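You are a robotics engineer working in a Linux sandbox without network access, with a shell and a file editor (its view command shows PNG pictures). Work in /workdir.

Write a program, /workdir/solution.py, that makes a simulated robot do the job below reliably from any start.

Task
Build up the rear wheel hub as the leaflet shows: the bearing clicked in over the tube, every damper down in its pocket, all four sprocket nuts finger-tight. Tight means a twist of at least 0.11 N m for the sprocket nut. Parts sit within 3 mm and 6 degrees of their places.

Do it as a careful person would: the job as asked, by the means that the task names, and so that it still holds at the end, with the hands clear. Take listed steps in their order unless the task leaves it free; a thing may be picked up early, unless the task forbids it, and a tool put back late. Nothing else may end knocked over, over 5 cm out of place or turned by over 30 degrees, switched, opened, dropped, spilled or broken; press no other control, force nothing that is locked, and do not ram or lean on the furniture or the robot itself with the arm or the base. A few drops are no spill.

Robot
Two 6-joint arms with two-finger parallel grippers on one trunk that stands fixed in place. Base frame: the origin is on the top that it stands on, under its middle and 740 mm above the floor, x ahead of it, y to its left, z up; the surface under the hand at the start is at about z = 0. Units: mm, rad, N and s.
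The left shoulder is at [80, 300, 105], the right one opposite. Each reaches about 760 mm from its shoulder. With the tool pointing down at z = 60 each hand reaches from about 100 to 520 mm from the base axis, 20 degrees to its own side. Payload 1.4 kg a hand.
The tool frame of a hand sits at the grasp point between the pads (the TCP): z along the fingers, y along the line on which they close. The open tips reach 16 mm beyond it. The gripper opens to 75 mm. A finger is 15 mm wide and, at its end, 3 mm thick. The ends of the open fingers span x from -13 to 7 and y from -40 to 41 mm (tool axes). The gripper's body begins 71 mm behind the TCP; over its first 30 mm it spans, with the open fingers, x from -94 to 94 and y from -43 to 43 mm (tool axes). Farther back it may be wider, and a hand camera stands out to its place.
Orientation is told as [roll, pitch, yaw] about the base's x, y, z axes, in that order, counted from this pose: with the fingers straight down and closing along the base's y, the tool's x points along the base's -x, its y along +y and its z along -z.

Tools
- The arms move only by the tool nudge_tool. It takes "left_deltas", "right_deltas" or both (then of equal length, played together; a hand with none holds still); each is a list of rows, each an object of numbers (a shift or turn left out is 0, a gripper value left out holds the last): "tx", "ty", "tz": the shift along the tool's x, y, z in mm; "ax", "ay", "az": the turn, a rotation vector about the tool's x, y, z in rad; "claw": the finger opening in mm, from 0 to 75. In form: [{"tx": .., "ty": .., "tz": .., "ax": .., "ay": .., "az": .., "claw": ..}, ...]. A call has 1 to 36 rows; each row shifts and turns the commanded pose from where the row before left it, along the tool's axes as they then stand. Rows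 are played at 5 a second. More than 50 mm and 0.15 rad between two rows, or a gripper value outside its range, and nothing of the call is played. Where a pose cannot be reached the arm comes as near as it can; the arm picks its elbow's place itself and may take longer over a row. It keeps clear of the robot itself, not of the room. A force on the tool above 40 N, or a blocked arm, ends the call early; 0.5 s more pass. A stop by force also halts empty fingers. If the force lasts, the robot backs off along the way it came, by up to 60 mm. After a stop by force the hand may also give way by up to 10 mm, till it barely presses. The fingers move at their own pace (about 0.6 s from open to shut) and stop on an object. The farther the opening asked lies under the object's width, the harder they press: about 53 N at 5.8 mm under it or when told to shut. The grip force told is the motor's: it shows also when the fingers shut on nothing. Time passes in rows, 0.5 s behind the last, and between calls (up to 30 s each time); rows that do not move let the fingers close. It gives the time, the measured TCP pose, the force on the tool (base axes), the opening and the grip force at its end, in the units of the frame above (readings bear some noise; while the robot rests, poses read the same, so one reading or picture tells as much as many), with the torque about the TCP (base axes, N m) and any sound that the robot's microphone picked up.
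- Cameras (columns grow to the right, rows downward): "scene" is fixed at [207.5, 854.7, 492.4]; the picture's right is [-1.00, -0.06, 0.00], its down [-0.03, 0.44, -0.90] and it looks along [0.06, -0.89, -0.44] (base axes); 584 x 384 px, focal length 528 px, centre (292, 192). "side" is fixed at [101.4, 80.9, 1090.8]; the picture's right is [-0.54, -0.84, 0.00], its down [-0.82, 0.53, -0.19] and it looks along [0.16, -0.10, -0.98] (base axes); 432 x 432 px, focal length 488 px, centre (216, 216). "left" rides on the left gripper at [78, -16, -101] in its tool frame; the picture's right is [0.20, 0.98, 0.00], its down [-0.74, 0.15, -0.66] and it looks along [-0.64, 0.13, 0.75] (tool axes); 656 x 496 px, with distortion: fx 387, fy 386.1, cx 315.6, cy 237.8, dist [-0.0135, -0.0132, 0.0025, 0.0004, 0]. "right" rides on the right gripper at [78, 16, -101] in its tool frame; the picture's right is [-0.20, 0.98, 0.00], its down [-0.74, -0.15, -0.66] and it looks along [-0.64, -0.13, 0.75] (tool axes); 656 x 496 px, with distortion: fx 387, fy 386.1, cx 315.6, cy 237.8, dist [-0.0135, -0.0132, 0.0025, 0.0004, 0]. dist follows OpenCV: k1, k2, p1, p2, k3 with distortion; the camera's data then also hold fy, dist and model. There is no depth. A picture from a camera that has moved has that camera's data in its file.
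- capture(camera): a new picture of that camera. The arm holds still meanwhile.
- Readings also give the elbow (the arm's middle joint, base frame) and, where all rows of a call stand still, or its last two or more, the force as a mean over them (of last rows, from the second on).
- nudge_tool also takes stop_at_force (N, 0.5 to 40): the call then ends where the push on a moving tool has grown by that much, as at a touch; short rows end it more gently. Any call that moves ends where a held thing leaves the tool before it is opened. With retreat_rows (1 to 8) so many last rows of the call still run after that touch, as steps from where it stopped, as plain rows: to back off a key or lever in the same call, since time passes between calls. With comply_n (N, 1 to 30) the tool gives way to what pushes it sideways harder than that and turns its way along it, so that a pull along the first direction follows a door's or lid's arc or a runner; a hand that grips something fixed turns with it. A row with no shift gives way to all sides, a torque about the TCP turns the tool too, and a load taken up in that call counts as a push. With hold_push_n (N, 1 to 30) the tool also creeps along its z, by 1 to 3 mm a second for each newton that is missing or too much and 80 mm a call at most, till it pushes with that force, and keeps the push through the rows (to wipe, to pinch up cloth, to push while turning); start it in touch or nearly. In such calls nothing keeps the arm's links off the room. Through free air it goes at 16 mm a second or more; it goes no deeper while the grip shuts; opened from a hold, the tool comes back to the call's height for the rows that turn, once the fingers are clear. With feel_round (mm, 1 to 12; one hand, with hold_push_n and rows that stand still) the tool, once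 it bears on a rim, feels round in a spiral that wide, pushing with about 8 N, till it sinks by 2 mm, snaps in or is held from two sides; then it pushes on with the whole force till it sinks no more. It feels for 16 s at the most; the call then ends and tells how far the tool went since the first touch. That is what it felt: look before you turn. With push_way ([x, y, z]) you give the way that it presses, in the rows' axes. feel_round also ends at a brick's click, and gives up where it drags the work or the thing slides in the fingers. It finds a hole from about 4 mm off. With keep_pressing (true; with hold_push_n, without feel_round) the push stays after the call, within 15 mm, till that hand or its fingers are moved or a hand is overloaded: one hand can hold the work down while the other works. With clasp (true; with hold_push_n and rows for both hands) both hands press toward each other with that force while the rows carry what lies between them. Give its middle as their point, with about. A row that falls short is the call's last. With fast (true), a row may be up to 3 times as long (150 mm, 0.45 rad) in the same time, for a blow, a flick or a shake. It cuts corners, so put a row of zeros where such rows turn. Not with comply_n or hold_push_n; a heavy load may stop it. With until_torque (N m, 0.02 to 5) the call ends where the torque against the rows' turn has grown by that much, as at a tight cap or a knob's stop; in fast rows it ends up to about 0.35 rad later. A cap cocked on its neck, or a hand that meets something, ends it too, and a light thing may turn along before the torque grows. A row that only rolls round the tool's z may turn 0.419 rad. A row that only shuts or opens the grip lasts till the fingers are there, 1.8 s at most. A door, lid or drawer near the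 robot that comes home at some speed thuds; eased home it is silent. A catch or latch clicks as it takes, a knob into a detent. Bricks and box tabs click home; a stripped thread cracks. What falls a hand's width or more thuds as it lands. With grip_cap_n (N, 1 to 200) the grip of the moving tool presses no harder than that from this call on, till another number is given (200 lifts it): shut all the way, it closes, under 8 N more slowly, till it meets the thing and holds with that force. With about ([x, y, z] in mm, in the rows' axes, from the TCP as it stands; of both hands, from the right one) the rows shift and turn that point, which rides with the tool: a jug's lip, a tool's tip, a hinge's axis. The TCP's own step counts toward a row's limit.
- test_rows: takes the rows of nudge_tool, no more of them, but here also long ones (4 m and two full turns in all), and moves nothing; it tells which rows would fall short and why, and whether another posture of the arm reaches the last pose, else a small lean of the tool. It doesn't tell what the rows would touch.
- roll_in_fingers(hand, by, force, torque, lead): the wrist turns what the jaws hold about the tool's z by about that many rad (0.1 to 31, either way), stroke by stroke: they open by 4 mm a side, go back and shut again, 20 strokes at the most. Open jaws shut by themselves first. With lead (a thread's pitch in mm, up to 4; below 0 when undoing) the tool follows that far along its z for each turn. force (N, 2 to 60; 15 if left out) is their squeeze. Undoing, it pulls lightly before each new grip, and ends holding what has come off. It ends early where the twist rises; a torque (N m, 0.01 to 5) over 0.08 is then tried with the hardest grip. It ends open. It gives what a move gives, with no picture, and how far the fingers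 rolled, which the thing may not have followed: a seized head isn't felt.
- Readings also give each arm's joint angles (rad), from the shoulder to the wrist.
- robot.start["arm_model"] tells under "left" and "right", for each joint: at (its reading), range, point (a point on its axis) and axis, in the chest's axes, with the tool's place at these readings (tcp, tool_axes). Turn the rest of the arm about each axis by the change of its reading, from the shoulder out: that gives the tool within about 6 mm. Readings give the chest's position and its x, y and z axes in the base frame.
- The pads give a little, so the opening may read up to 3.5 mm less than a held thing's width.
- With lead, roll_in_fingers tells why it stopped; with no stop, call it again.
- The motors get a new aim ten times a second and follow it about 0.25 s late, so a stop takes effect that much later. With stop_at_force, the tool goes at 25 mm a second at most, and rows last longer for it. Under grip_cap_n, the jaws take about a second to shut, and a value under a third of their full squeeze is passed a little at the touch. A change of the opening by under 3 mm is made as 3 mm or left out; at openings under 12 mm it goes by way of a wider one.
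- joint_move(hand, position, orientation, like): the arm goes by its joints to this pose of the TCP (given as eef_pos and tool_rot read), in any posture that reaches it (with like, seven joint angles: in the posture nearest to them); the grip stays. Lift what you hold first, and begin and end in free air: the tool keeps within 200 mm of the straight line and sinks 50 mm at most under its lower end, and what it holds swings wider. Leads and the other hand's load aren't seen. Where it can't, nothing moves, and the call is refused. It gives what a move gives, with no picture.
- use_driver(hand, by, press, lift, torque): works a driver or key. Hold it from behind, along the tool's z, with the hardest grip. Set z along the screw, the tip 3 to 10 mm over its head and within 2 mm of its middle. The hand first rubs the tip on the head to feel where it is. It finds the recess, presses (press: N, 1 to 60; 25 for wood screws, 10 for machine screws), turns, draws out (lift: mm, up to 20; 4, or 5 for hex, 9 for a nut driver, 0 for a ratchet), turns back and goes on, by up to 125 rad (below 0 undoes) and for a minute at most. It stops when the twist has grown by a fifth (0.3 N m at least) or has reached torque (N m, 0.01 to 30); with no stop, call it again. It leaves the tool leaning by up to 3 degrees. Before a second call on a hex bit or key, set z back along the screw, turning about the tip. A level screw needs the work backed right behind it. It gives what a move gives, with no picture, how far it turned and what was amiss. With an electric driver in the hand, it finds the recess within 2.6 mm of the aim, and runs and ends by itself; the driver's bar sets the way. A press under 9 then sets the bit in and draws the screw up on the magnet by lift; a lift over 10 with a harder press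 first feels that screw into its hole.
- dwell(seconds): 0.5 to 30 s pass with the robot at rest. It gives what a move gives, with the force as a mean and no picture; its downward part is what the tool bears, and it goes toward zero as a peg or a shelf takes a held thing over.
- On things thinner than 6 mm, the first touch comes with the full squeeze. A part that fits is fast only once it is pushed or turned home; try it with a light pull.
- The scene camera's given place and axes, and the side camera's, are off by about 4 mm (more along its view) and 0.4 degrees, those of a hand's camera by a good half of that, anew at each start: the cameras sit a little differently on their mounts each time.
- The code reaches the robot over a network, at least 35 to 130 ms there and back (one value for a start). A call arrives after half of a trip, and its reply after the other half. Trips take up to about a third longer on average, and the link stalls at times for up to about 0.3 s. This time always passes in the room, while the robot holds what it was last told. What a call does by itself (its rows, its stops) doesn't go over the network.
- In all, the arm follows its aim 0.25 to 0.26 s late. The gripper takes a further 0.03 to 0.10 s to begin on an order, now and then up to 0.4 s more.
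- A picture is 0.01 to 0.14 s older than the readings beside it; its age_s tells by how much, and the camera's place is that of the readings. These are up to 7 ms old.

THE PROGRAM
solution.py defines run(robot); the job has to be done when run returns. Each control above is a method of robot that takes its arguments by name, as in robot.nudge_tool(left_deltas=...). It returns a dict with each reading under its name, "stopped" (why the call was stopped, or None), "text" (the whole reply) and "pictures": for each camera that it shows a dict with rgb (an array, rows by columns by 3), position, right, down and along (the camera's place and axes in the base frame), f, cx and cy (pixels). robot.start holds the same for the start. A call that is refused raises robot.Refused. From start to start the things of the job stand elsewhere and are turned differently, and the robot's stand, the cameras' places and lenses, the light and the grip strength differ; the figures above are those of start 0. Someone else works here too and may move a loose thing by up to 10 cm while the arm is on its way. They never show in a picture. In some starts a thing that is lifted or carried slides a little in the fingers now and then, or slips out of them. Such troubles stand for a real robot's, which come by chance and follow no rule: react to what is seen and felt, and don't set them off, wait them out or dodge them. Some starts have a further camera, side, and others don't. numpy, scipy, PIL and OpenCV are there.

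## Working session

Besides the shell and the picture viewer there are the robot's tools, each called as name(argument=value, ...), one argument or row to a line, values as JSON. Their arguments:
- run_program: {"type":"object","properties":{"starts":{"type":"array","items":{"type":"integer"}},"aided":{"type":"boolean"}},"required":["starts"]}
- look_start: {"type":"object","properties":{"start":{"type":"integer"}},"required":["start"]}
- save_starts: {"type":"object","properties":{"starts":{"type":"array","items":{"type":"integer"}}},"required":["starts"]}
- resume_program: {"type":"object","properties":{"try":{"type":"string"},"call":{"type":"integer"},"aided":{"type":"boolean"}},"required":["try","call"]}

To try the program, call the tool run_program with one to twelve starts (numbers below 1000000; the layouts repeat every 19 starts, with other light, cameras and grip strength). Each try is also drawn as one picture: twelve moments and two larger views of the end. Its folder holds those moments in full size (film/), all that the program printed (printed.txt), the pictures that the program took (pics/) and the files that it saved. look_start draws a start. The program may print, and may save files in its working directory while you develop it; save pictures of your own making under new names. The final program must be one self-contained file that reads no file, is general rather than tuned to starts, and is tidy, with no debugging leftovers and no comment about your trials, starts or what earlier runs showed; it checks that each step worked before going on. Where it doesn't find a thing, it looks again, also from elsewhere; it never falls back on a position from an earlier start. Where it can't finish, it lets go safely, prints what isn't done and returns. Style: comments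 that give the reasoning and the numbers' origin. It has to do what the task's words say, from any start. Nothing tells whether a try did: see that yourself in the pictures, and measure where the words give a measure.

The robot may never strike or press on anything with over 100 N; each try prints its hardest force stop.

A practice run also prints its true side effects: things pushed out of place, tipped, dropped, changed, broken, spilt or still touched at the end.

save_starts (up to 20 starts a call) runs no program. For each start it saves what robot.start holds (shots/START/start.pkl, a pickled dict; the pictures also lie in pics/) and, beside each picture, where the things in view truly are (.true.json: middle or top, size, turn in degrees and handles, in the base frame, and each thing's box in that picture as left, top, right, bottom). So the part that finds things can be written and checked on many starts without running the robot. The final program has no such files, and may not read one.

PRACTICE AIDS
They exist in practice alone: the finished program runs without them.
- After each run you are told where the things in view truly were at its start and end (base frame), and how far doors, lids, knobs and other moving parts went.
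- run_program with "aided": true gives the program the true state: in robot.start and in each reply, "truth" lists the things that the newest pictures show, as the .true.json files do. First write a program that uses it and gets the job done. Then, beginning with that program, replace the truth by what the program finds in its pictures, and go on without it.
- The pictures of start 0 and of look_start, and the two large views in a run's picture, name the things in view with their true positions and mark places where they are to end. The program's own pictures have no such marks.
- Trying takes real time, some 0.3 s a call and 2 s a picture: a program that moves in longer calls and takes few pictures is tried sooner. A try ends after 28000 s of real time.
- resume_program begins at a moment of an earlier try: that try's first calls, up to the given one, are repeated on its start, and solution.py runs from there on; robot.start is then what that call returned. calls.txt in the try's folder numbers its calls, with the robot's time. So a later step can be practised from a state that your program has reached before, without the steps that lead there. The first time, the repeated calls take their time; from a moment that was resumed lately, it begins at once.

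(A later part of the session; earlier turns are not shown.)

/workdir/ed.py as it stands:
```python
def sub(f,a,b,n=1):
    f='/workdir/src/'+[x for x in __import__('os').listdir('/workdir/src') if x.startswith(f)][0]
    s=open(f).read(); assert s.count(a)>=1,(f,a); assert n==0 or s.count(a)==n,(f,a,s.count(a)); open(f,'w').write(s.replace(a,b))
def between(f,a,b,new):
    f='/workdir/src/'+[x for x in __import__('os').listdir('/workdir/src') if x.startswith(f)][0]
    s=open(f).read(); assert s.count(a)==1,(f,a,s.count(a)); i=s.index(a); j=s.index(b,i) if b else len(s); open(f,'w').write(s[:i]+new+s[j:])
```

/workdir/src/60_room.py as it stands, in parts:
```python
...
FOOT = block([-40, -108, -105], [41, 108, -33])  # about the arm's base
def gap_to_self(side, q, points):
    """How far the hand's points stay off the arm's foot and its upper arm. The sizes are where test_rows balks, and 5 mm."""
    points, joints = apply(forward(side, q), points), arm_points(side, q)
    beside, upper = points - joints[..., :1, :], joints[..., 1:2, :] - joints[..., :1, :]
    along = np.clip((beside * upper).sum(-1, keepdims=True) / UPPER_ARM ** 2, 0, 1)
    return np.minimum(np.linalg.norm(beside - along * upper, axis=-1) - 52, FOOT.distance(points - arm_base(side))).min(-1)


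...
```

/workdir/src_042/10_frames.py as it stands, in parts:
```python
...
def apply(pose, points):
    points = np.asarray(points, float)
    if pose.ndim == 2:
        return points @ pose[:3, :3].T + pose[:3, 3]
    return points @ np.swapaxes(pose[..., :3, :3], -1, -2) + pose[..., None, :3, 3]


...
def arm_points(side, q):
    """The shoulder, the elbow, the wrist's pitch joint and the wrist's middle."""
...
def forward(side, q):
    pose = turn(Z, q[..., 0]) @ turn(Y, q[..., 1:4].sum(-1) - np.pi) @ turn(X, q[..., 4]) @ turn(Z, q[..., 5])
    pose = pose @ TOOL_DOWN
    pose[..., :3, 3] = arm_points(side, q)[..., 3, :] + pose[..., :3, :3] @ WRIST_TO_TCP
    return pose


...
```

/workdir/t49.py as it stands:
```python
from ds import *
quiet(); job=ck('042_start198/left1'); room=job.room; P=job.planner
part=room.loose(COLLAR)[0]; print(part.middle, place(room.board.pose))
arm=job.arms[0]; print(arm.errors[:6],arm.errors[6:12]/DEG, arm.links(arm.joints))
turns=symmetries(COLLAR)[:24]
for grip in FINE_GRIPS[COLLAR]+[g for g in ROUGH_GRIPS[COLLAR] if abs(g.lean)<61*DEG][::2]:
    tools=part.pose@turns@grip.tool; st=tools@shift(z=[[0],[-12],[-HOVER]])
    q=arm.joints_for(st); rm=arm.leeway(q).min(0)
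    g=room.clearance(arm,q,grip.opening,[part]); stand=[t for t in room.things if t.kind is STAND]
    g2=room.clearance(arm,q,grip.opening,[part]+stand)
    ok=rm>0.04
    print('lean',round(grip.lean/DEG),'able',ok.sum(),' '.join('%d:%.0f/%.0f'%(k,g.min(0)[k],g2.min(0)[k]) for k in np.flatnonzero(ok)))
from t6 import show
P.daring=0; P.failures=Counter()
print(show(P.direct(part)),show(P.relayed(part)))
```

```bash
cd /workdir && python3 - <<'EOF'
from ed import *
sub('60','''    points, joints = apply(forward(side, q), points), arm_points(side, q)
''','''    least = np.where(points[:, 0] > 35, 42, 52)  # the camera's points, and the others
    points, joints = apply(forward(side, q), points), arm_points(side, q)
''')
sub('60','axis=-1) - 52, FOOT','axis=-1) - least, FOOT')
EOF
python3 t49.py | grep "lean \(16\|24\|36\)\|^r" | cut -c1-250; time (python3 t6.py 0 > v/t6a.txt & python3 t6.py 1 > v/t6b.txt; wait); cat v/t6a.txt v/t6b.txt | cut -c1-220
```

```text
lean 16 able 18 0:-31/-31 1:-30/-30 2:-16/-14 3:-10/-5 4:-15/-15 5:-20/-20 6:-25/-25 7:-36/-36 14:-42/-42 15:-27/-27 16:-25/-18 17:-16/-13 18:-8/-8 19:0/1 20:-1/4 21:-15/-5 22:-23/-23 23:-26/-26
lean 24 able 18 0:-20/-20 1:-25/-25 2:-14/-14 3:-9/-1 4:-8/-8 5:-17/-17 6:-22/-22 7:-34/-34 14:-39/-39 15:-34/-29 16:-30/-23 17:-22/-12 18:-7/-0 19:1/4 20:3/4 21:-3/-2 22:-14/-14 23:-16/-16
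lean 24 able 19 0:-20/-20 1:-26/-26 2:-15/-15 3:-12/-1 4:-6/-6 5:-16/-16 6:-21/-21 7:-37/-35 8:-49/-49 14:-38/-38 15:-37/-35 16:-31/-27 17:-22/-14 18:-10/1 19:1/1 20:1/1 21:-3/-3 22:-15/-15 23:-16/-16
lean 36 able 21 0:-5/-5 1:-13/-13 2:-14/-14 3:-7/-7 4:-5/-1 5:-7/-7 6:-18/-18 7:-38/-31 8:-44/-44 9:-56/-50 13:-51/-48 14:-38/-35 15:-38/-35 16:-34/-26 17:-25/-13 18:-10/1 19:-0/-0 20:-1/-1 21:-1/-1 22:-1/-1 23:-2/-2
r24 c5.5 pt23 r24 c5.1 pt23 -> [ 270 -200] t0
== 007_start23 4 [317. -88.  14.]
   tube - | [180 -44] t89 relay l78 c25.8 pt12 -> [150 -60] t89 | then - | [150 -60] t89 relay l48 c7.4 pt42 -> [250 200] t0 | then l-16 c2.7 pt15 14s 
   nut - | [508  37] t179 relay l138 c38.2 pt41 -> [250  60] t100 | then - | [250  60] t99 relay l-66 c13.1 pt33 -> [150 -60] t20 | then r-4 c3.7 pt3 12s 
    be:3 da:2 da:2 da:3 da:4 ca:2 sp:5 nu:3 nu:6 nu:9 co:2
== 007_start25 6 [321.  51.  14.]
   nut - | [505 -28] t100 relay r-30 c37.5 pt31 -> [ 330 -100] t100 | then - | [ 330 -100] t100 relay r-66 c17.1 pt34 -> [ 330 -100] t20 | then r-16 c7.5 pt15 10s 
    tu:2 be:3 da:2 da:3 da:3 da:5 ca:2 sp:3 nu:4 nu:5 nu:6 co:4
== 007_start27 8 [267. -40.  14.]
    tu:2 be:2 da:2 da:2 da:2 da:3 ca:2 sp:3 nu:3 nu:3 nu:3 nu:4 co:5
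== 007_start31 12 [314.  69.  14.]
   nut - | [197  36] t0 relay l6 c4.6 pt5 -> [150 120] t0 | then l0 c2.7 pt0 5s 
    tu:2 be:3 da:3 da:3 da:4 da:6 ca:2 sp:3 nu:3 nu:7 nu:9 co:3
== 007_start35 16 [265. -43.  14.]
   tube - | [ 126 -107] t89 relay r54 c8.8 pt36 -> [ 330 -200] t9 | then r-8 c1.7 pt8 5s 
    be:3 da:2 da:3 da:3 da:3 ca:2 sp:3 nu:3 nu:3 nu:3 nu:5 co:2
== 035_start38 0 [325.  11.  14.]
    tu:2 be:3 da:2 da:2 da:4 da:6 ca:2 sp:3 nu:3 nu:6 nu:6 nu:9 co:3
== 035_start47 9 [314.  13.  14.]
   nut - | [ 117 -196] t0 relay r30 c10.7 pt30 -> [150 -60] t0 | then r-12 c6.7 pt11 5s 
    tu:2 be:3 da:2 da:2 da:3 da:3 ca:2 sp:3 nu:3 nu:4 nu:5 co:3
== 036_start42 4 [318. -86.  14.]
   tube - | [181 -43] t89 relay l78 c25.8 pt12 -> [170 -60] t89 | then - | [170 -60] t90 relay l48 c7.4 pt42 -> [250 200] t0 | then l-16 c2.7 pt15 15s 
   sprocket - | [391 188] t0 relay l0 c33.8 pt0 -> [150  60] t0 | then r-4 c9.6 pt3 2s 
   nut - | [508  40] t179 relay l138 c38.4 pt41 -> [270  60] t99 | then - | [270  60] t99 relay l-66 c13.3 pt34 -> [150 -60] t20 | then r-4 c3.8 pt3 12s 
    be:3 da:2 da:2 da:3 da:4 ca:2 nu:3 nu:5 nu:9 co:2
== 036_start48 10 [311. 158.  14.]
   damper - | [491 106] t37 relay l-48 c5.8 pt10 -> [290 -20] t0 | then l0 c2.2 pt0 2s 
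   nut - | [ 205 -210] t99 relay r78 c17.9 pt21 -> [250   0] t29 | then l0 c2.6 pt0 8s 
   nut - | [503 207] t99 relay l-114 c31.8 pt20 -> [150  60] t90 | then - | [150  60] t89 relay r48 c9.4 pt42 -> [250   0] t9 | then l0 c2.7 pt0 11s 
    tu:2 be:3 da:2 da:5 da:5 ca:1 sp:3 nu:2 nu:3 co:3
== 036_start57 0 [324.  11.  14.]
   damper - | [459  36] t0 relay r-16 c4.8 pt16 -> [ 330 -200] t0 | then r-8 c2.8 pt8 2s 
    tu:2 be:3 da:2 da:2 da:3 ca:2 sp:3 nu:4 nu:6 nu:6 nu:10 co:3
== 007_start24 5 [311.   7.  14.]
   damper - | [ 490 -192] t34 relay r-42 c6.1 pt7 -> [ 390 -260] t0 | then r-8 c2.6 pt8 3s 
   nut - | [288 -96] t0 relay r12 c8.3 pt12 -> [150 -60] t0 | then r-12 c5.9 pt12 7s 
    tu:2 be:3 da:2 da:3 da:3 ca:2 sp:3 nu:3 nu:3 nu:5 co:4
== 007_start26 7 [309.   9.  14.]
   tube - | [ 176 -160] t89 relay r-66 c8.9 pt23 -> [150  40] t9 | then l-8 c1.8 pt8 6s 
    be:3 da:2 da:2 da:3 da:3 ca:2 sp:3 nu:3 nu:4 nu:6 nu:8 co:3
== 007_start29 10 [309. 157.  14.]
   damper - | [488 106] t36 relay l-48 c5.9 pt11 -> [290 -20] t0 | then l0 c2.2 pt0 3s 
   nut - | [501 207] t100 relay l-114 c31.6 pt13 -> [150  60] t90 | then - | [150  60] t90 relay r48 c9.4 pt42 -> [250   0] t9 | then l0 c2.6 pt0 20s 
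   nut - | [ 199 -210] t100 relay r6 c32.0 pt11 -> [150   0] t100 | then - | [150   0] t100 relay r60 c13.0 pt40 -> [250   0] t19 | then l0 c2.7 pt0 13s 
    tu:2 be:3 da:2 da:5 da:5 ca:1 sp:3 nu:3 nu:3 co:3
== 007_start34 15 [302. -38.  14.]
    tu:2 be:2 da:2 da:3 da:3 da:7 ca:2 sp:3 nu:3 nu:3 nu:3 nu:6 co:3
== 007_start37 18 [327.  55.  14.]
   damper - | [511   0] t58 relay l-78 c14.3 pt19 -> [150   0] t29 | then l0 c2.4 pt0 3s 
   nut - | [392 -88] t0 relay r-6 c7.7 pt5 -> [150   0] t0 | then l-8 c5.8 pt8 6s 
   collar - | [ 196 -235] t90 relay r-60 c9.3 pt30 -> [150  60] t9 | then l-8 c2.3 pt8 5s 
    tu:2 be:3 da:3 da:3 da:4 ca:2 sp:3 nu:5 nu:6 nu:8
== 035_start41 3 [315.  58.  14.]
   nut - | [ 126 -186] t0 relay r6 c5.1 pt5 -> [150   0] t0 | then l0 c2.7 pt0 6s 
    tu:3 be:3 da:2 da:3 da:4 da:4 ca:2 sp:3 nu:4 nu:5 nu:8 co:3
== 035_start49 11 [314.  57.  14.]
   nut l-4 c13.4 pt4 | [327 -40] t0 relay r18 c6.2 pt17 -> [150 -60] t0 | then l-4 c3.4 pt3 5s 
    tu:2 be:4 da:2 da:3 da:4 da:6 ca:2 sp:3 nu:3 nu:4 nu:7 co:3
== 036_start44 6 [322.  49.  14.]
   nut - | [505 -28] t100 relay r-102 c36.2 pt14 -> [150 -60] t90 | then - | [150 -60] t89 relay l42 c12.8 pt48 -> [ 270 -100] t0 | then r-16 c7.4 pt16 11s 
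    tu:2 be:3 da:2 da:3 da:3 da:4 ca:2 sp:3 nu:4 nu:5 nu:6 co:4
== 036_start56 18 [326.  57.  14.]
   damper - | [509   2] t53 relay l-72 c12.3 pt18 -> [ 310 -100] t20 | then l-8 c3.1 pt7 2s 
   collar - | [ 195 -234] t90 relay r-60 c9.7 pt30 -> [150  60] t9 | then l-8 c2.3 pt8 5s 
    tu:2 be:3 da:3 da:3 da:4 ca:2 sp:3 nu:5 nu:7 nu:8 nu:9
real	3m8.730s
user	5m59.632s
sys	0m2.052s
```

```bash
cd /workdir && python3 lint.py | grep -v "^unused [a-z]* in"; ls; wc -l src/*.py; cat build.py; cat t30.py
```

```text
unused globals ['NUT_ON_SIDE', '_io', '_load', '_os', '_sys']
unused methods ['persistent_id']
unread attrs []
unknown []
ba1.py
ba2.py
ba3.py
base0.py
base1.py
build.py
cl.py
collect.py
cr.py
dev
ds.py
e1.py
e2.py
ed.py
ef.py
em.py
em2.py
exp_cal.py
fg.py
fg2.py
fg3.py
last.sh
lg.sh
lib.py
lint.py
mont.py
ov.py
pics
runs
sh1.py
sh2.py
shots
solution.py
src
src_035
src_036
src_038
src_039
src_042
src_old
start0
sv.py
t1.py
t10.py
t11.py
t12.py
t13.py
t14.py
t15.py
t16.py
t17.py
t18.py
t19.py
t2.py
t20.py
t21.py
t22.py
t23.py
t24.py
t25.py
t26.py
t27.py
t28.py
t29.py
t3.py
t30.py
t31.py
t32.py
t33.py
t34.py
t35.py
t36.py
t37.py
t38.py
t4.py
t40.py
t41.py
t42.py
t43.py
t44.py
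t45.py
t46.py
t47.py
t48.py
t49.py
t5.py
t50.py
t51.py
t52.py
t6.py
t7.py
t8.py
t9.py
tr.py
v
   151 src/10_frames.py
   372 src/20_vision.py
   201 src/30_things.py
   286 src/40_arm.py
   178 src/50_landmarks.py
   301 src/55_parts.py
    99 src/60_room.py
   282 src/65_plans.py
   305 src/70_hands.py
   489 src/80_job.py
  2664 total
import glob,sys,re
parts=[open(f).read().rstrip('\n') for f in sorted(glob.glob('/workdir/src/[0-9]*.py'))]
s='\n\n\n'.join(parts)+'\n'
if 'final' in sys.argv:
    s=re.sub(r'(?m)^ *note\(.*\)\n','',s)
else:
    for f in sys.argv[1:]: s+='\n\n'+open(f).read()
    s+=open('/workdir/dev/record.py').read()
open('/workdir/solution.py','w').write(s)
compile(s,'solution.py','exec')
# full find_parts on the recorded surveys
from ds import *
import sys,lib
cv2.setNumThreads(1)
names=RUNS[int(sys.argv[1])::2] if sys.argv[1].isdigit() else sys.argv[1:]
for name in names:
    log=open(f'/workdir/v/fp_{name}.txt','w'); lib.note=lambda *a: print(*a,file=log,flush=True)
    r=Run(name); V=r.survey(); t0=time.time()
    F=find_parts(V,V,r.board,r.room.mat,r.room.besides(),[TUBE,BEARING,COLLAR]+[DAMPER,NUT]*4)
    pickle.dump([(p.kind.name,p.pose,p.flat) for p in F],open(f'/workdir/runs/{name}/parts2.pkl','wb'))
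    out=[]
    for p in F:
        k,q,tilt=r.nearest(p.middle); e=np.linalg.norm(q-p.middle); t=tilt_of(p.pose)/DEG
        if k in (TUBE,BEARING,COLLAR): t=min(t,180-t); tilt=min(tilt,180-tilt)
        if k is not p.kind or e>4 or abs(t-tilt)>8: out.append('%s(%d,%d) t%d/%d e%.0f s%d c%.2f w%d'%(p.kind.name,*p.middle[:2],t,tilt,e,p.score,p.contrast,p.witnesses))
    miss=['%s(%d,%d)t%d'%(k.name,*q[:2],tilt) for k,q,tilt in r.T if not any(p.kind is k and np.linalg.norm(p.middle-q)<12 for p in F)]
    print(name,'L%d'%(r.start%19),'%ds'%(time.time()-t0),len(F),'of',len(r.T),'odd',out,'missed',miss,flush=True)
```

```bash
cd /workdir && (python3 t30.py 0 > v/t30_0.txt 2>&1 &) ; (python3 t30.py 1 > v/t30_1.txt 2>&1 &) ; cat src/10_frames.py src/20_vision.py
```

```text
import copy
from collections import Counter
from contextlib import suppress
from functools import lru_cache
from itertools import islice

import cv2
import numpy as np
from scipy.spatial import ConvexHull
from scipy.spatial.transform import Rotation

X, Y, Z = np.eye(3)
DEG = np.pi / 180


# ---------------------------------------------------------------- poses
# A pose is a 4 x 4 matrix in mm. All of these also take stacks of them.

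def shift(x=0.0, y=0.0, z=0.0):
    x, y, z = np.broadcast_arrays(x, y, z)
    pose = np.zeros(x.shape + (4, 4)) + np.eye(4)
    pose[..., :3, 3] = np.stack([x, y, z], -1)
    return pose


def turn(axis, angle=1.0):
    """The turn by the rotation vector axis * angle."""
    vector = np.asarray(axis, float) * np.asarray(angle, float)[..., None]
    pose = np.zeros(vector.shape[:-1] + (4, 4)) + np.eye(4)
    pose[..., :3, :3] = Rotation.from_rotvec(vector.reshape(-1, 3)).as_matrix().reshape(vector.shape + (3,))
    return pose


def inverse(pose):
    back = np.zeros_like(pose) + np.eye(4)
    back[..., :3, :3] = np.swapaxes(pose[..., :3, :3], -1, -2)
    back[..., :3, 3] = -np.einsum("...ij,...i->...j", pose[..., :3, :3], pose[..., :3, 3])
    return back


def apply(pose, points):
    points = np.asarray(points, float)
    if pose.ndim == 2:
        return points @ pose[:3, :3].T + pose[:3, 3]
    return points @ np.swapaxes(pose[..., :3, :3], -1, -2) + pose[..., None, :3, 3]


def place(pose):
    return pose[..., :3, 3]


def rotvec(pose):
    matrices = pose[..., :3, :3]
    return Rotation.from_matrix(matrices.reshape(-1, 3, 3)).as_rotvec().reshape(matrices.shape[:-1])


def rigid(pose):
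    """The pose rid of rounding errors, which would grow threefold with each use of inverse in a loop."""
    return shift(*place(pose)) @ turn(rotvec(pose))


def moved(pose, step):
    """The pose turned about its own origin by step[:3] and shifted by step[3:], both in world axes."""
    result = turn(step[:3]) @ pose
    result[:3, 3] = place(pose) + step[3:]
    return result


def about(point, turning):
    """A turn about the origin, made about a point instead."""
    return shift(*point) @ turning @ shift(*-point)


def difference(pose, other):
    """The step that moves other to pose."""
    return np.concatenate([rotvec(pose @ inverse(other)), place(pose) - place(other)], -1)


def unit(vectors):
    return vectors / (np.linalg.norm(vectors, axis=-1, keepdims=True) + 1e-12)


def tilt_of(pose):
    return np.arccos(np.clip(pose[..., 2, 2], -1, 1))


def yaw_of(pose):
    return np.arctan2(pose[..., 1, 0] - pose[..., 0, 1], pose[..., 0, 0] + pose[..., 1, 1])


def wrap(angle, period=2 * np.pi):
    return (angle + period / 2) % period - period / 2


# ---------------------------------------------------------------- kinematics
# Lengths and limits are those of robot.start["arm_model"]. Six angles serve both arms:
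# base yaw, shoulder, elbow, wrist pitch, wrist sway (0 = straight) and roll.

UPPER_ARM, FOREARM, FOREARM_BEND, WRIST_LINK = 264.0, 252.24, 0.2402, 74.1
SHOULDER_OUT, WRIST_TO_TCP = 20.0, np.array([44.0, 0.0, 166.2])
LOWER = np.array([-2.58, -1.535, 0.42, -1.535, -1.535, -2.059])  # the elbow is kept from stretching out
UPPER = np.array([2.58, 2.059, 3.054, 1.535, 1.535, 2.059])
TOOL_DOWN = np.diag([-1.0, 1.0, -1.0, 1.0])


def arm_base(side):
    return np.array([60.0, 300.0 * side, 105.0])


def arm_points(side, q):
    """The shoulder, the elbow, the wrist's pitch joint and the wrist's middle."""
    upper, fore, wrist = q[..., 1], q[..., 1] + q[..., 2] - FOREARM_BEND, q[..., 1:4].sum(-1)
    angles = np.stack([0 * upper + np.pi / 2, upper, fore, wrist], -1)
    lengths = np.array([SHOULDER_OUT, UPPER_ARM, FOREARM, WRIST_LINK])
    out, up = np.cumsum(lengths * np.sin(angles), -1), np.cumsum(lengths * np.cos(angles), -1)
    return arm_base(side) + np.stack([out * np.cos(q[..., :1]), out * np.sin(q[..., :1]), up], -1)


def forward(side, q):
    pose = turn(Z, q[..., 0]) @ turn(Y, q[..., 1:4].sum(-1) - np.pi) @ turn(X, q[..., 4]) @ turn(Z, q[..., 5])
    pose = pose @ TOOL_DOWN
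    pose[..., :3, 3] = arm_points(side, q)[..., 3, :] + pose[..., :3, :3] @ WRIST_TO_TCP
    return pose


def backward(side, pose):
    """The joint angles for a tool pose. Out of reach the elbow comes out stretched, which LOWER rules out."""
    wrist = place(pose) - pose[..., :3, :3] @ WRIST_TO_TCP - arm_base(side)
    yaw = np.arctan2(wrist[..., 1], wrist[..., 0])
    rest = turn(Z, -yaw) @ pose @ TOOL_DOWN
    sway = -np.arcsin(np.clip(rest[..., 1, 2], -1, 1))
    pitch = np.arctan2(rest[..., 0, 2], rest[..., 2, 2]) + np.pi
    roll = np.arctan2(rest[..., 1, 0], rest[..., 1, 1])
    out = np.hypot(wrist[..., 0], wrist[..., 1]) - SHOULDER_OUT - WRIST_LINK * np.sin(pitch)
    up = wrist[..., 2] - WRIST_LINK * np.cos(pitch)
    bend = np.arccos(np.clip((out ** 2 + up ** 2 - UPPER_ARM ** 2 - FOREARM ** 2) / (2 * UPPER_ARM * FOREARM), -1, 1))
    shoulder = np.arctan2(out, up) - np.arctan2(FOREARM * np.sin(bend), UPPER_ARM + FOREARM * np.cos(bend))
    elbow = bend + FOREARM_BEND
    return np.stack([yaw, shoulder, elbow, pitch - shoulder - elbow, sway, roll], -1)


def lifted(q, angle):
    """The arm swung up about its shoulder. That works where the wrist's limit keeps a level hand from rising."""
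    return np.maximum(q - angle * np.eye(6)[1], [-9, -1.0, -9, -9, -9, -9])


def joint_room(q):
    """How far the nearest joint is from its limit, in rad; below zero the pose can't be reached."""
    return np.minimum(q - LOWER, UPPER - q).min(-1)


# ---------------------------------------------------------------- solids and edges

class Solid:
    """A convex solid, held as the planes of its corners' hull."""

    def __init__(self, corners):
        self.corners = np.asarray(corners, float)
        planes = np.unique(ConvexHull(self.corners).equations.round(4), axis=0)
        self.normals, self.offsets = planes[:, :3], planes[:, 3]
        self.middle = (self.corners.min(0) + self.corners.max(0)) / 2
        self.radius = np.linalg.norm(self.corners - self.middle, axis=1).max()

    def distance(self, points):
        """Signed, and too small rather than too large near the solid's edges."""
        return (points @ self.normals.T + self.offsets).max(-1)

    def crossed(self, eye, points, grown=0.0, beyond=False):
        """Whether the sight line to each point (or on beyond it) passes through the solid."""
        start = self.normals @ eye + self.offsets - grown
        rate = (points - eye) @ self.normals.T
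        along = -start / np.where(np.abs(rate) < 1e-9, 1e-9, rate)
        enters = np.where(rate < 0, along, 0).max(-1)
        leaves = np.where(rate >= 0, along, np.inf).min(-1)
        return enters < (leaves if beyond else np.minimum(leaves, 1))


class Slab(Solid):
    """The board, which hides what lies on the table close behind it, but nothing that stands on it."""

    def crossed(self, eye, points, grown=0.0, beyond=False):
        return super().crossed(eye, points) & (points[..., 2] < BOARD_TOP - 2.5) & (not beyond)


class Ring:
    """A round wall about the z axis. It serves as a Solid does, for eyes that look down on it."""

    def __init__(self, inner, outer, bottom, top):
        self.inner, self.outer, self.bottom, self.top = inner, outer, bottom, top
        self.corners = np.vstack([ring_points(outer, z, 24) for z in (bottom, top)])
        self.middle, self.radius = np.array([0, 0, (bottom + top) / 2]), np.hypot(outer, (top - bottom) / 2)

    def distance(self, points):
        radius, z = np.linalg.norm(points[..., :2], axis=-1), points[..., 2]
        return np.maximum(np.maximum(self.inner - radius, radius - self.outer), np.maximum(self.bottom - z, z - self.top))

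    def crossed(self, eye, points, grown=0.0, beyond=False):
        flat, down = (points - eye)[..., :2], np.minimum(points[..., 2] - eye[2], -1e-6)
        first, last = np.maximum((self.top + grown - eye[2]) / down, 0), (self.bottom - eye[2]) / down
        last = last if beyond else np.minimum(last, 1)
        nearest = np.clip(-(flat @ eye[:2]) / ((flat ** 2).sum(-1) + 1e-9), first, last)
        radii = np.linalg.norm(eye[:2] + np.stack([first, last, nearest])[..., None] * flat, axis=-1)
        return (first < last) & (radii.max(0) > self.inner - grown) & (radii.min(0) < self.outer + grown)


class Plate:
    """A round plate with round holes (x, y, radius), for telling what it hides."""

    def __init__(self, radius, thickness, holes):
        self.radius, self.thickness, self.holes = radius, thickness, np.array(holes)
        self.middle = np.array([0, 0, thickness / 2])

    def crossed(self, eye, points, grown=0.0, beyond=False):
        rays = points - eye
        along = np.stack([(z - eye[2]) / np.minimum(rays[..., 2], -1e-6) for z in (0, self.thickness)])
        at = eye[:2] + along[..., None] * rays[..., :2]
        through = (np.linalg.norm(at[..., None, :] - self.holes[:, :2], axis=-1) < self.holes[:, 2] - grown).all(0).any(-1)
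        return (np.linalg.norm(at, axis=-1) < self.radius + grown).any(0) & ~through & (beyond | (along[0] < 1.01))


def covers(solids, eye, points, grown=0.0, beyond=False):
    hit = np.zeros(points.shape[:-1], bool)
    for solid in solids:
        hit |= solid.crossed(eye, points, grown, beyond)
    return hit


def ring_points(radius, z, count, phase=0.0):
    angles = phase + np.arange(count) * 2 * np.pi / count
    return np.stack([radius * np.cos(angles), radius * np.sin(angles), np.full(count, float(z))], 1)


def drum(radius, bottom, top, sides=20, centre=(0, 0)):
    return Solid(np.vstack([ring_points(radius, bottom, sides), ring_points(radius, top, sides)]) + [*centre[:2], 0])


def block(low, high):
    return Solid([[x, y, z] for x in (low[0], high[0]) for y in (low[1], high[1]) for z in (low[2], high[2])])


# An edge is an array of samples: point (3), tangent (3), the way to its brighter side (3, or zeros), and the
# contrast from which on it speaks for the thing. Bare ground gives about 0.2, a clear edge 0.8.

PLAIN, DIM = 0.4, 0.27


def circle(radius, z, count, brighter=0, centre=(0, 0)):
    """brighter: +1 if the outside is brighter, -1 if the inside is."""
    out = ring_points(1.0, 0, count, np.pi / count)
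    return np.hstack([radius * out + [*centre[:2], z], np.cross(Z, out), brighter * out, np.full((count, 1), PLAIN)])


def line(start, end, count, brighter=(0, 0, 0)):
    start, end = np.asarray(start, float), np.asarray(end, float)
    points = start + (end - start) * ((np.arange(count) + 0.5) / count)[:, None]
    return np.hstack([points, np.tile([*unit(end - start), *brighter, PLAIN], (count, 1))])


def outline(corners, spacing, closed=True):
    ends = list(corners[1:]) + ([corners[0]] if closed else [])
    return np.vstack([line(a, b, max(1, round(np.linalg.norm(np.subtract(b, a)) / spacing)))
                      for a, b in zip(corners, ends)])


def dim(edges):
    """Edges that show in some lights only, so that their lack tells little."""
    return np.c_[edges[:, :9], np.full(len(edges), DIM)]


def carried(pose, edges):
    return np.hstack([apply(pose, edges[:, :3]), edges[:, 3:6] @ pose[:3, :3].T, edges[:, 6:9] @ pose[:3, :3].T, edges[:, 9:]])


def fourfold(edges, phase=0.0):
    return np.vstack([carried(turn(Z, phase + k * np.pi / 2), edges) for k in range(4)])


class Shape:
    """What a thing looks like, in its own frame: its edges, and the solids that hide some of them.

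    flank: radius, bottom and top of a round side, whose outline depends on the eye.
    dark:  the thing is black, so that only its outline shows, and that as a step up in brightness.
    inner: edges of a dark thing that show none the less.
    """

    def __init__(self, edges, solids=(), flank=None, dark=False, inner=()):
        self.edges, self.solids, self.flank, self.dark = np.vstack(edges), list(solids), flank, dark
        self.inner = np.vstack(inner) if len(inner) else np.zeros((0, 10))
        self.round = np.abs((self.edges[:, :2] * self.edges[:, 3:5]).sum(1)).max() < 1e-6

    def seen_from(self, eye):
        edges = self.edges
        if self.flank and np.hypot(*eye[:2]) > 1.5 * self.flank[0]:
            radius, bottom, top = self.flank
            bearing, half = np.arctan2(eye[1], eye[0]), np.arccos(radius / np.hypot(*eye[:2]))
            feet = [radius * np.array([np.cos(a), np.sin(a)]) for a in (bearing - half, bearing + half)]
            count = int((top - bottom) / 2 * np.hypot(*eye[:2]) / np.linalg.norm(eye)) + 1
            edges = np.vstack([edges] + [line([*foot, bottom], [*foot, top], count) for foot in feet])
        if self.dark:
            across = unit(np.cross(edges[:, 3:6], edges[:, :3] - eye))
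            left, right = (covers(self.solids, eye, edges[:, :3] + way * across, beyond=True) for way in (0.35, -0.35))
            edges = np.hstack([edges[:, :6], across * np.where(left, -1, 1)[:, None], edges[:, 9:]])[left != right]
            return np.vstack([edges, self.inner[~covers(self.solids, eye, self.inner[:, :3], -0.15)]])
        return edges[~covers(self.solids, eye, edges[:, :3], -0.15)]


# ---------------------------------------------------------------- pictures

def camera_pose(picture):
    pose = shift(*picture["position"])
    pose[:3, :3] = Rotation.from_matrix(np.array([picture[k] for k in ("right", "down", "along")]).T).as_matrix()
    return pose


def colour_cast(picture):
    """The colour of the gripper's body at the picture's foot, which is grey, with a mean of 1."""
    colour = np.median(picture["rgb"][-66:-6, 230:-230], axis=(0, 1)) + 2.0
    return colour / colour.mean()


class View:
    """A picture, the pose of its camera, and what is known to stand in the way."""

    def __init__(self, picture, pose, cast=1.0):
        self.rgb, self.pose = picture["rgb"], pose
        self.screens, self.balls, self.seams = [], np.zeros((0, 4)), np.zeros((0, 2, 3))
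        self.focal = np.array([picture["f"], picture.get("fy", picture["f"])])
        self.centre = np.array([picture["cx"], picture["cy"]])
        self.distortion = np.array(picture.get("dist", np.zeros(5)), float)
        # The square root evens out the contrast of edges in light and in shade.
        self.develop(np.sqrt(self.rgb / np.float32(255 * cast) + 0.01))

    def develop(self, tone):
        self.tone = cv2.GaussianBlur(tone, (0, 0), 0.8)
        self.slopes = [cv2.Sobel(self.tone, -1, *order) / 8 for order in ((1, 0), (0, 1))]
        self.faint = max(0.006, 2.5 * float(np.median(np.linalg.norm(self.slopes[0][::4, ::4], axis=2))))

    def scale(self, point):
        """Pixels per mm."""
        return self.focal[0] / np.linalg.norm(point - place(self.pose))

    def coarse(self, thing):
        """The view at half its size if a thing looks large in it, so that a rough guess finds its edges."""
        if self.scale(thing.middle) * thing.kind.radius < 55:
            return self
        half = copy.copy(self)
        half.focal, half.centre = self.focal / 2, (self.centre - 0.5) / 2
        half.develop(cv2.resize(self.tone, None, fx=0.5, fy=0.5, interpolation=cv2.INTER_AREA))
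        return half

    def pixels(self, points):
        local = apply(inverse(self.pose), points)
        x, y = np.moveaxis(np.clip(local[..., :2] / np.maximum(local[..., 2:], 1), -1.6, 1.6), -1, 0)
        k1, k2, p1, p2, k3 = self.distortion
        r2 = x * x + y * y
        radial = 1 + r2 * (k1 + r2 * (k2 + r2 * k3))
        bent = [x * radial + 2 * p1 * x * y + p2 * (r2 + 2 * x * x), y * radial + p1 * (r2 + 2 * y * y) + 2 * p2 * x * y]
        return np.stack(bent, -1) * self.focal + self.centre

    def rays(self, pixels):
        matrix = np.array([[self.focal[0], 0, self.centre[0]], [0, self.focal[1], self.centre[1]], [0, 0, 1]])
        flat = cv2.undistortPoints(np.asarray(pixels, float).reshape(-1, 1, 2), matrix, self.distortion)[:, 0]
        return np.c_[flat, np.ones(len(flat))] @ self.pose[:3, :3].T

    def on_level(self, pixels, z):
        rays = self.rays(pixels)
        return place(self.pose) + rays * ((z - self.pose[2, 3]) / np.minimum(rays[:, 2], -1e-3))[:, None]

    def framed(self, pixels):
        # The gripper's body fills the picture's lowest fifth.
        height, width = self.tone.shape[:2]
        return (pixels > 3).all(-1) & (pixels[..., 0] < width - 4) & (pixels[..., 1] < 0.77 * height)

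    def hide_behind(self, screens):
        """screens: what stands in the way, as (solids, pose) pairs."""
        eye = place(self.pose)
        self.screens = [(solid, inverse(pose)) for solids, pose in screens for solid in solids]
        self.balls = np.reshape([[*apply(pose, solid.middle) - eye, solid.radius] for solids, pose in screens for solid in solids], (-1, 4))

    def shows(self, points, grown=0.8):
        eye = place(self.pose)
        clear = self.framed(self.pixels(points)) & ((points - eye) @ self.pose[:3, 2] > 30)
        if clear.any():
            # Only a solid whose ball reaches into the cone of these sight lines can hide any.
            rays, distances = unit(points[clear] - eye), np.linalg.norm(self.balls[:, :3], axis=1)
            axis, sizes = unit(rays.mean(0)), (self.balls[:, 3] + 2 * grown + 1) / distances
            aside = np.arccos(np.clip(self.balls[:, :3] @ axis / distances, -1, 1)) - np.arccos(min((rays @ axis).min(), 1))
            for k in np.flatnonzero((sizes > 1) | (aside < np.arcsin(np.minimum(sizes, 1)))):
                solid, back = self.screens[k]
                clear[clear] = ~solid.crossed(apply(back, eye), apply(back, points[clear]), grown)
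        return clear

    def on_seams(self, edges):
        """Which edge samples run along a known straight edge in the picture, within 2.5 mm and 12 degrees."""
        rays, (starts, ends) = edges[:, :3] - place(self.pose), np.moveaxis(self.seams - place(self.pose), 1, 0)
        planes = unit(np.cross(starts, ends))
        between = (rays @ np.cross(planes, starts).T > 0) & (rays @ np.cross(ends, planes).T > 0)
        along = np.abs(unit(np.cross(rays, edges[:, 3:6])) @ planes.T) > np.cos(12 * DEG)
        return (between & along & (np.abs(rays @ planes.T) < 2.5)).any(1)

    def sample(self, image, pixels):
        rows = pixels.reshape(-1, pixels.shape[-2], 2).astype(np.float32)
        return cv2.remap(image, rows, None, cv2.INTER_LINEAR).reshape(*pixels.shape[:-1], -1)

    def edges_of(self, shape, pose):
        """The shape's edge samples that this view should show, in the shape's frame."""
        edges = shape.seen_from(apply(inverse(pose), place(self.pose)))
        if not shape.dark and abs(pose[2, 2]) < 0.5:
            edges[:, 6:9] = 0  # a shiny bore is dark only while it stands upright
        return edges[self.shows(apply(pose, edges[:, :3]))]

    def trace(self, edges):
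        """Pixels, normals and polarity (1: brighter along the normal, 0: not known) of edge samples."""
        pixels = self.pixels(edges[:, :3])
        normals = unit(self.pixels(edges[:, :3] + 0.1 * edges[:, 3:6]) - pixels)[:, ::-1] * [-1, 1]
        side = ((self.pixels(edges[:, :3] + 0.1 * edges[:, 6:9]) - pixels) * normals).sum(1)
        return pixels, normals * np.where(side < 0, -1, 1)[:, None], np.abs(side) > 1e-6

    def contrast(self, pixels, normals, polar):
        """The slope of the picture across each edge sample at several pixels: (samples, pixels)."""
        slope = sum(self.sample(self.slopes[k], pixels) * normals[:, None, k:k + 1] for k in (0, 1))
        return np.linalg.norm(slope, axis=2) * (~polar[:, None] | (slope.sum(2) > 0))

    def match(self, edges, reach):
        """Seeks each sample's edge along its normal: (found pixels, normals, whether found)."""
        pixels, normals, polar = self.trace(edges)
        steps = np.arange(-reach - 1, reach + 1.01, 0.5)
        slope = self.contrast(pixels[:, None] + normals[:, None] * steps[:, None], normals, polar)
        peaks = (slope[:, 1:-1] >= slope[:, :-2]) & (slope[:, 1:-1] > slope[:, 2:])
        merit = np.sqrt(slope[:, 1:-1]) * peaks * np.exp(-(steps[1:-1] / reach) ** 2)
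        best, rows = merit.argmax(1) + 1, np.arange(len(edges))
        before, top, after = (slope[rows, best + k] for k in (-1, 0, 1))
        offset = steps[best] + 0.25 * (before - after) / np.minimum(before - 2 * top + after, -1e-9)
        return pixels + normals * offset[:, None], normals, (merit.max(1) > 0) & (top > self.faint)

    @lru_cache(maxsize=4)
    def edge_maps(self):
        """The contrast at each pixel, from 0 to 255: for 16 ways to the brighter side, then for 8 with either side brighter."""
        maps = np.zeros((24,) + self.tone.shape[:2], np.uint8)
        for k, (x, y, _) in enumerate(ring_points(1, 0, 16)[:8]):
            slope = cv2.addWeighted(self.slopes[0], x, self.slopes[1], y, 0)
            size, rising = np.sqrt(cv2.transform(slope * slope, np.ones((1, 3)))), cv2.transform(slope, np.ones((1, 3))) > 0
            maps[16 + k] = 255 * size / (size + 3 * self.faint)
            maps[k], maps[8 + k] = maps[16 + k] * rising, maps[16 + k] * ~rising
        return maps

    def slide(self, edges, reach, stride=1.0):
        """Slides the edges' picture over the view: (best mean contrast from 0 to 1, its shift in pixels)."""
        pixels, normals, polar = self.trace(edges)
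        ways = np.rint(np.arctan2(normals[:, 1], normals[:, 0]) * 8 / np.pi).astype(int)
        steps, (height, width) = np.arange(-reach, reach + 0.01, stride), self.tone.shape[:2]
        columns, rows = (np.clip(np.rint(pixels[:, k, None] + steps), 0, end - 1).astype(np.int32) for k, end in enumerate((width, height)))
        rows += np.where(polar, ways % 16, 16 + ways % 8)[:, None].astype(np.int32) * height
        merit = self.edge_maps().take(rows[:, :, None] * width + columns[:, None]).mean(0) / 255
        row, column = np.unravel_index(merit.argmax(), merit.shape)
        return merit.max(), steps[[column, row]]


class Fit:
    """A shape's pose refined until its edges lie on those of one or more views.

    spread: how far the pose may lie from expected, as a 6 x 6 covariance or as six deviations
    (turns about, then shifts along the world's axes). reaches: the search width of each round, in pixels.
    ties: gives further misfits of a pose, each in its own deviations.
    Afterwards share is the part of the expected edge samples that were found within a pixel.
    """

    def __init__(self, shape, pose, views, spread, reaches=(5, 3, 2, 2), expected=None, ties=None):
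        spread = np.asarray(spread, float)
        prior = np.linalg.inv(spread) if spread.ndim == 2 else np.diag(spread ** -2.0)
        expected = pose if expected is None else expected
        self.shape, self.pose, self.share, self.count, self.information = shape, pose, 0.0, 0, np.zeros((6, 6))
        for reach in reaches:
            matches, wanted = [], 0
            for view in views:
                edges = view.edges_of(shape, self.pose)
                wanted += len(edges)
                if len(edges):
                    pixels, normals, found = view.match(carried(self.pose, edges), reach)
                    matches.append((view, edges[found, :3], pixels[found], normals[found]))
            if sum(len(match[1]) for match in matches) < 6:
                self.share, self.count = 0.0, 0
                return
            for _ in range(3):
                errors, rates = map(np.concatenate, zip(*(self.linearised(*match) for match in matches)))
                # Cauchy weights. Neighbouring samples err alike, so each counts as good to 1 px only.
                weights = 1 / (1 + (errors / max(0.5, reach / 4)) ** 2)
                self.information = rates.T @ (rates * weights[:, None])
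                pull = rates.T @ (weights * errors) + prior @ difference(self.pose, expected)
                stiffness = self.information + prior
                if ties:
                    misfits = ties(self.pose)
                    rates = np.array([ties(moved(self.pose, step)) - misfits for step in 1e-3 * np.eye(6)]) / 1e-3
                    pull, stiffness = pull + rates @ misfits, stiffness + rates @ rates.T
                self.pose = moved(self.pose, -np.linalg.solve(stiffness, pull))
            if shape.round:
                self.pose = self.pose @ turn(Z, -yaw_of(inverse(expected) @ self.pose))
            self.count = float(np.exp(-errors ** 2).sum())
            self.share = self.count / wanted

    def linearised(self, view, points, pixels, normals):
        points = apply(self.pose, points)
        local = apply(inverse(view.pose), points)
        gain = normals * view.focal / local[:, 2:]
        rate = np.c_[gain, -(gain * local[:, :2]).sum(1) / local[:, 2]] @ view.pose[:3, :3].T
        return ((view.pixels(points) - pixels) * normals).sum(1), np.c_[np.cross(points - place(self.pose), rate), rate]


def slid(shape, pose, view, reach, stride=1.0, level=True):
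    """The pose shifted to where the shape's edges suit the view best: (merit, pose).

    It is shifted along its own level, or else square to the line of sight.
    """
    edges = carried(pose, view.edges_of(shape, pose))
    if len(edges) < 8:
        return 0.0, pose
    merit, by = view.slide(edges, reach, stride)
    middle, eye = edges[:, :3].mean(0), place(view.pose)
    pixel = view.pixels(middle) + by
    there = view.on_level(pixel, middle[2])[0] if level else eye + unit(view.rays(pixel)[0]) * np.linalg.norm(middle - eye)
    return merit, shift(*(there - middle)) @ pose
```

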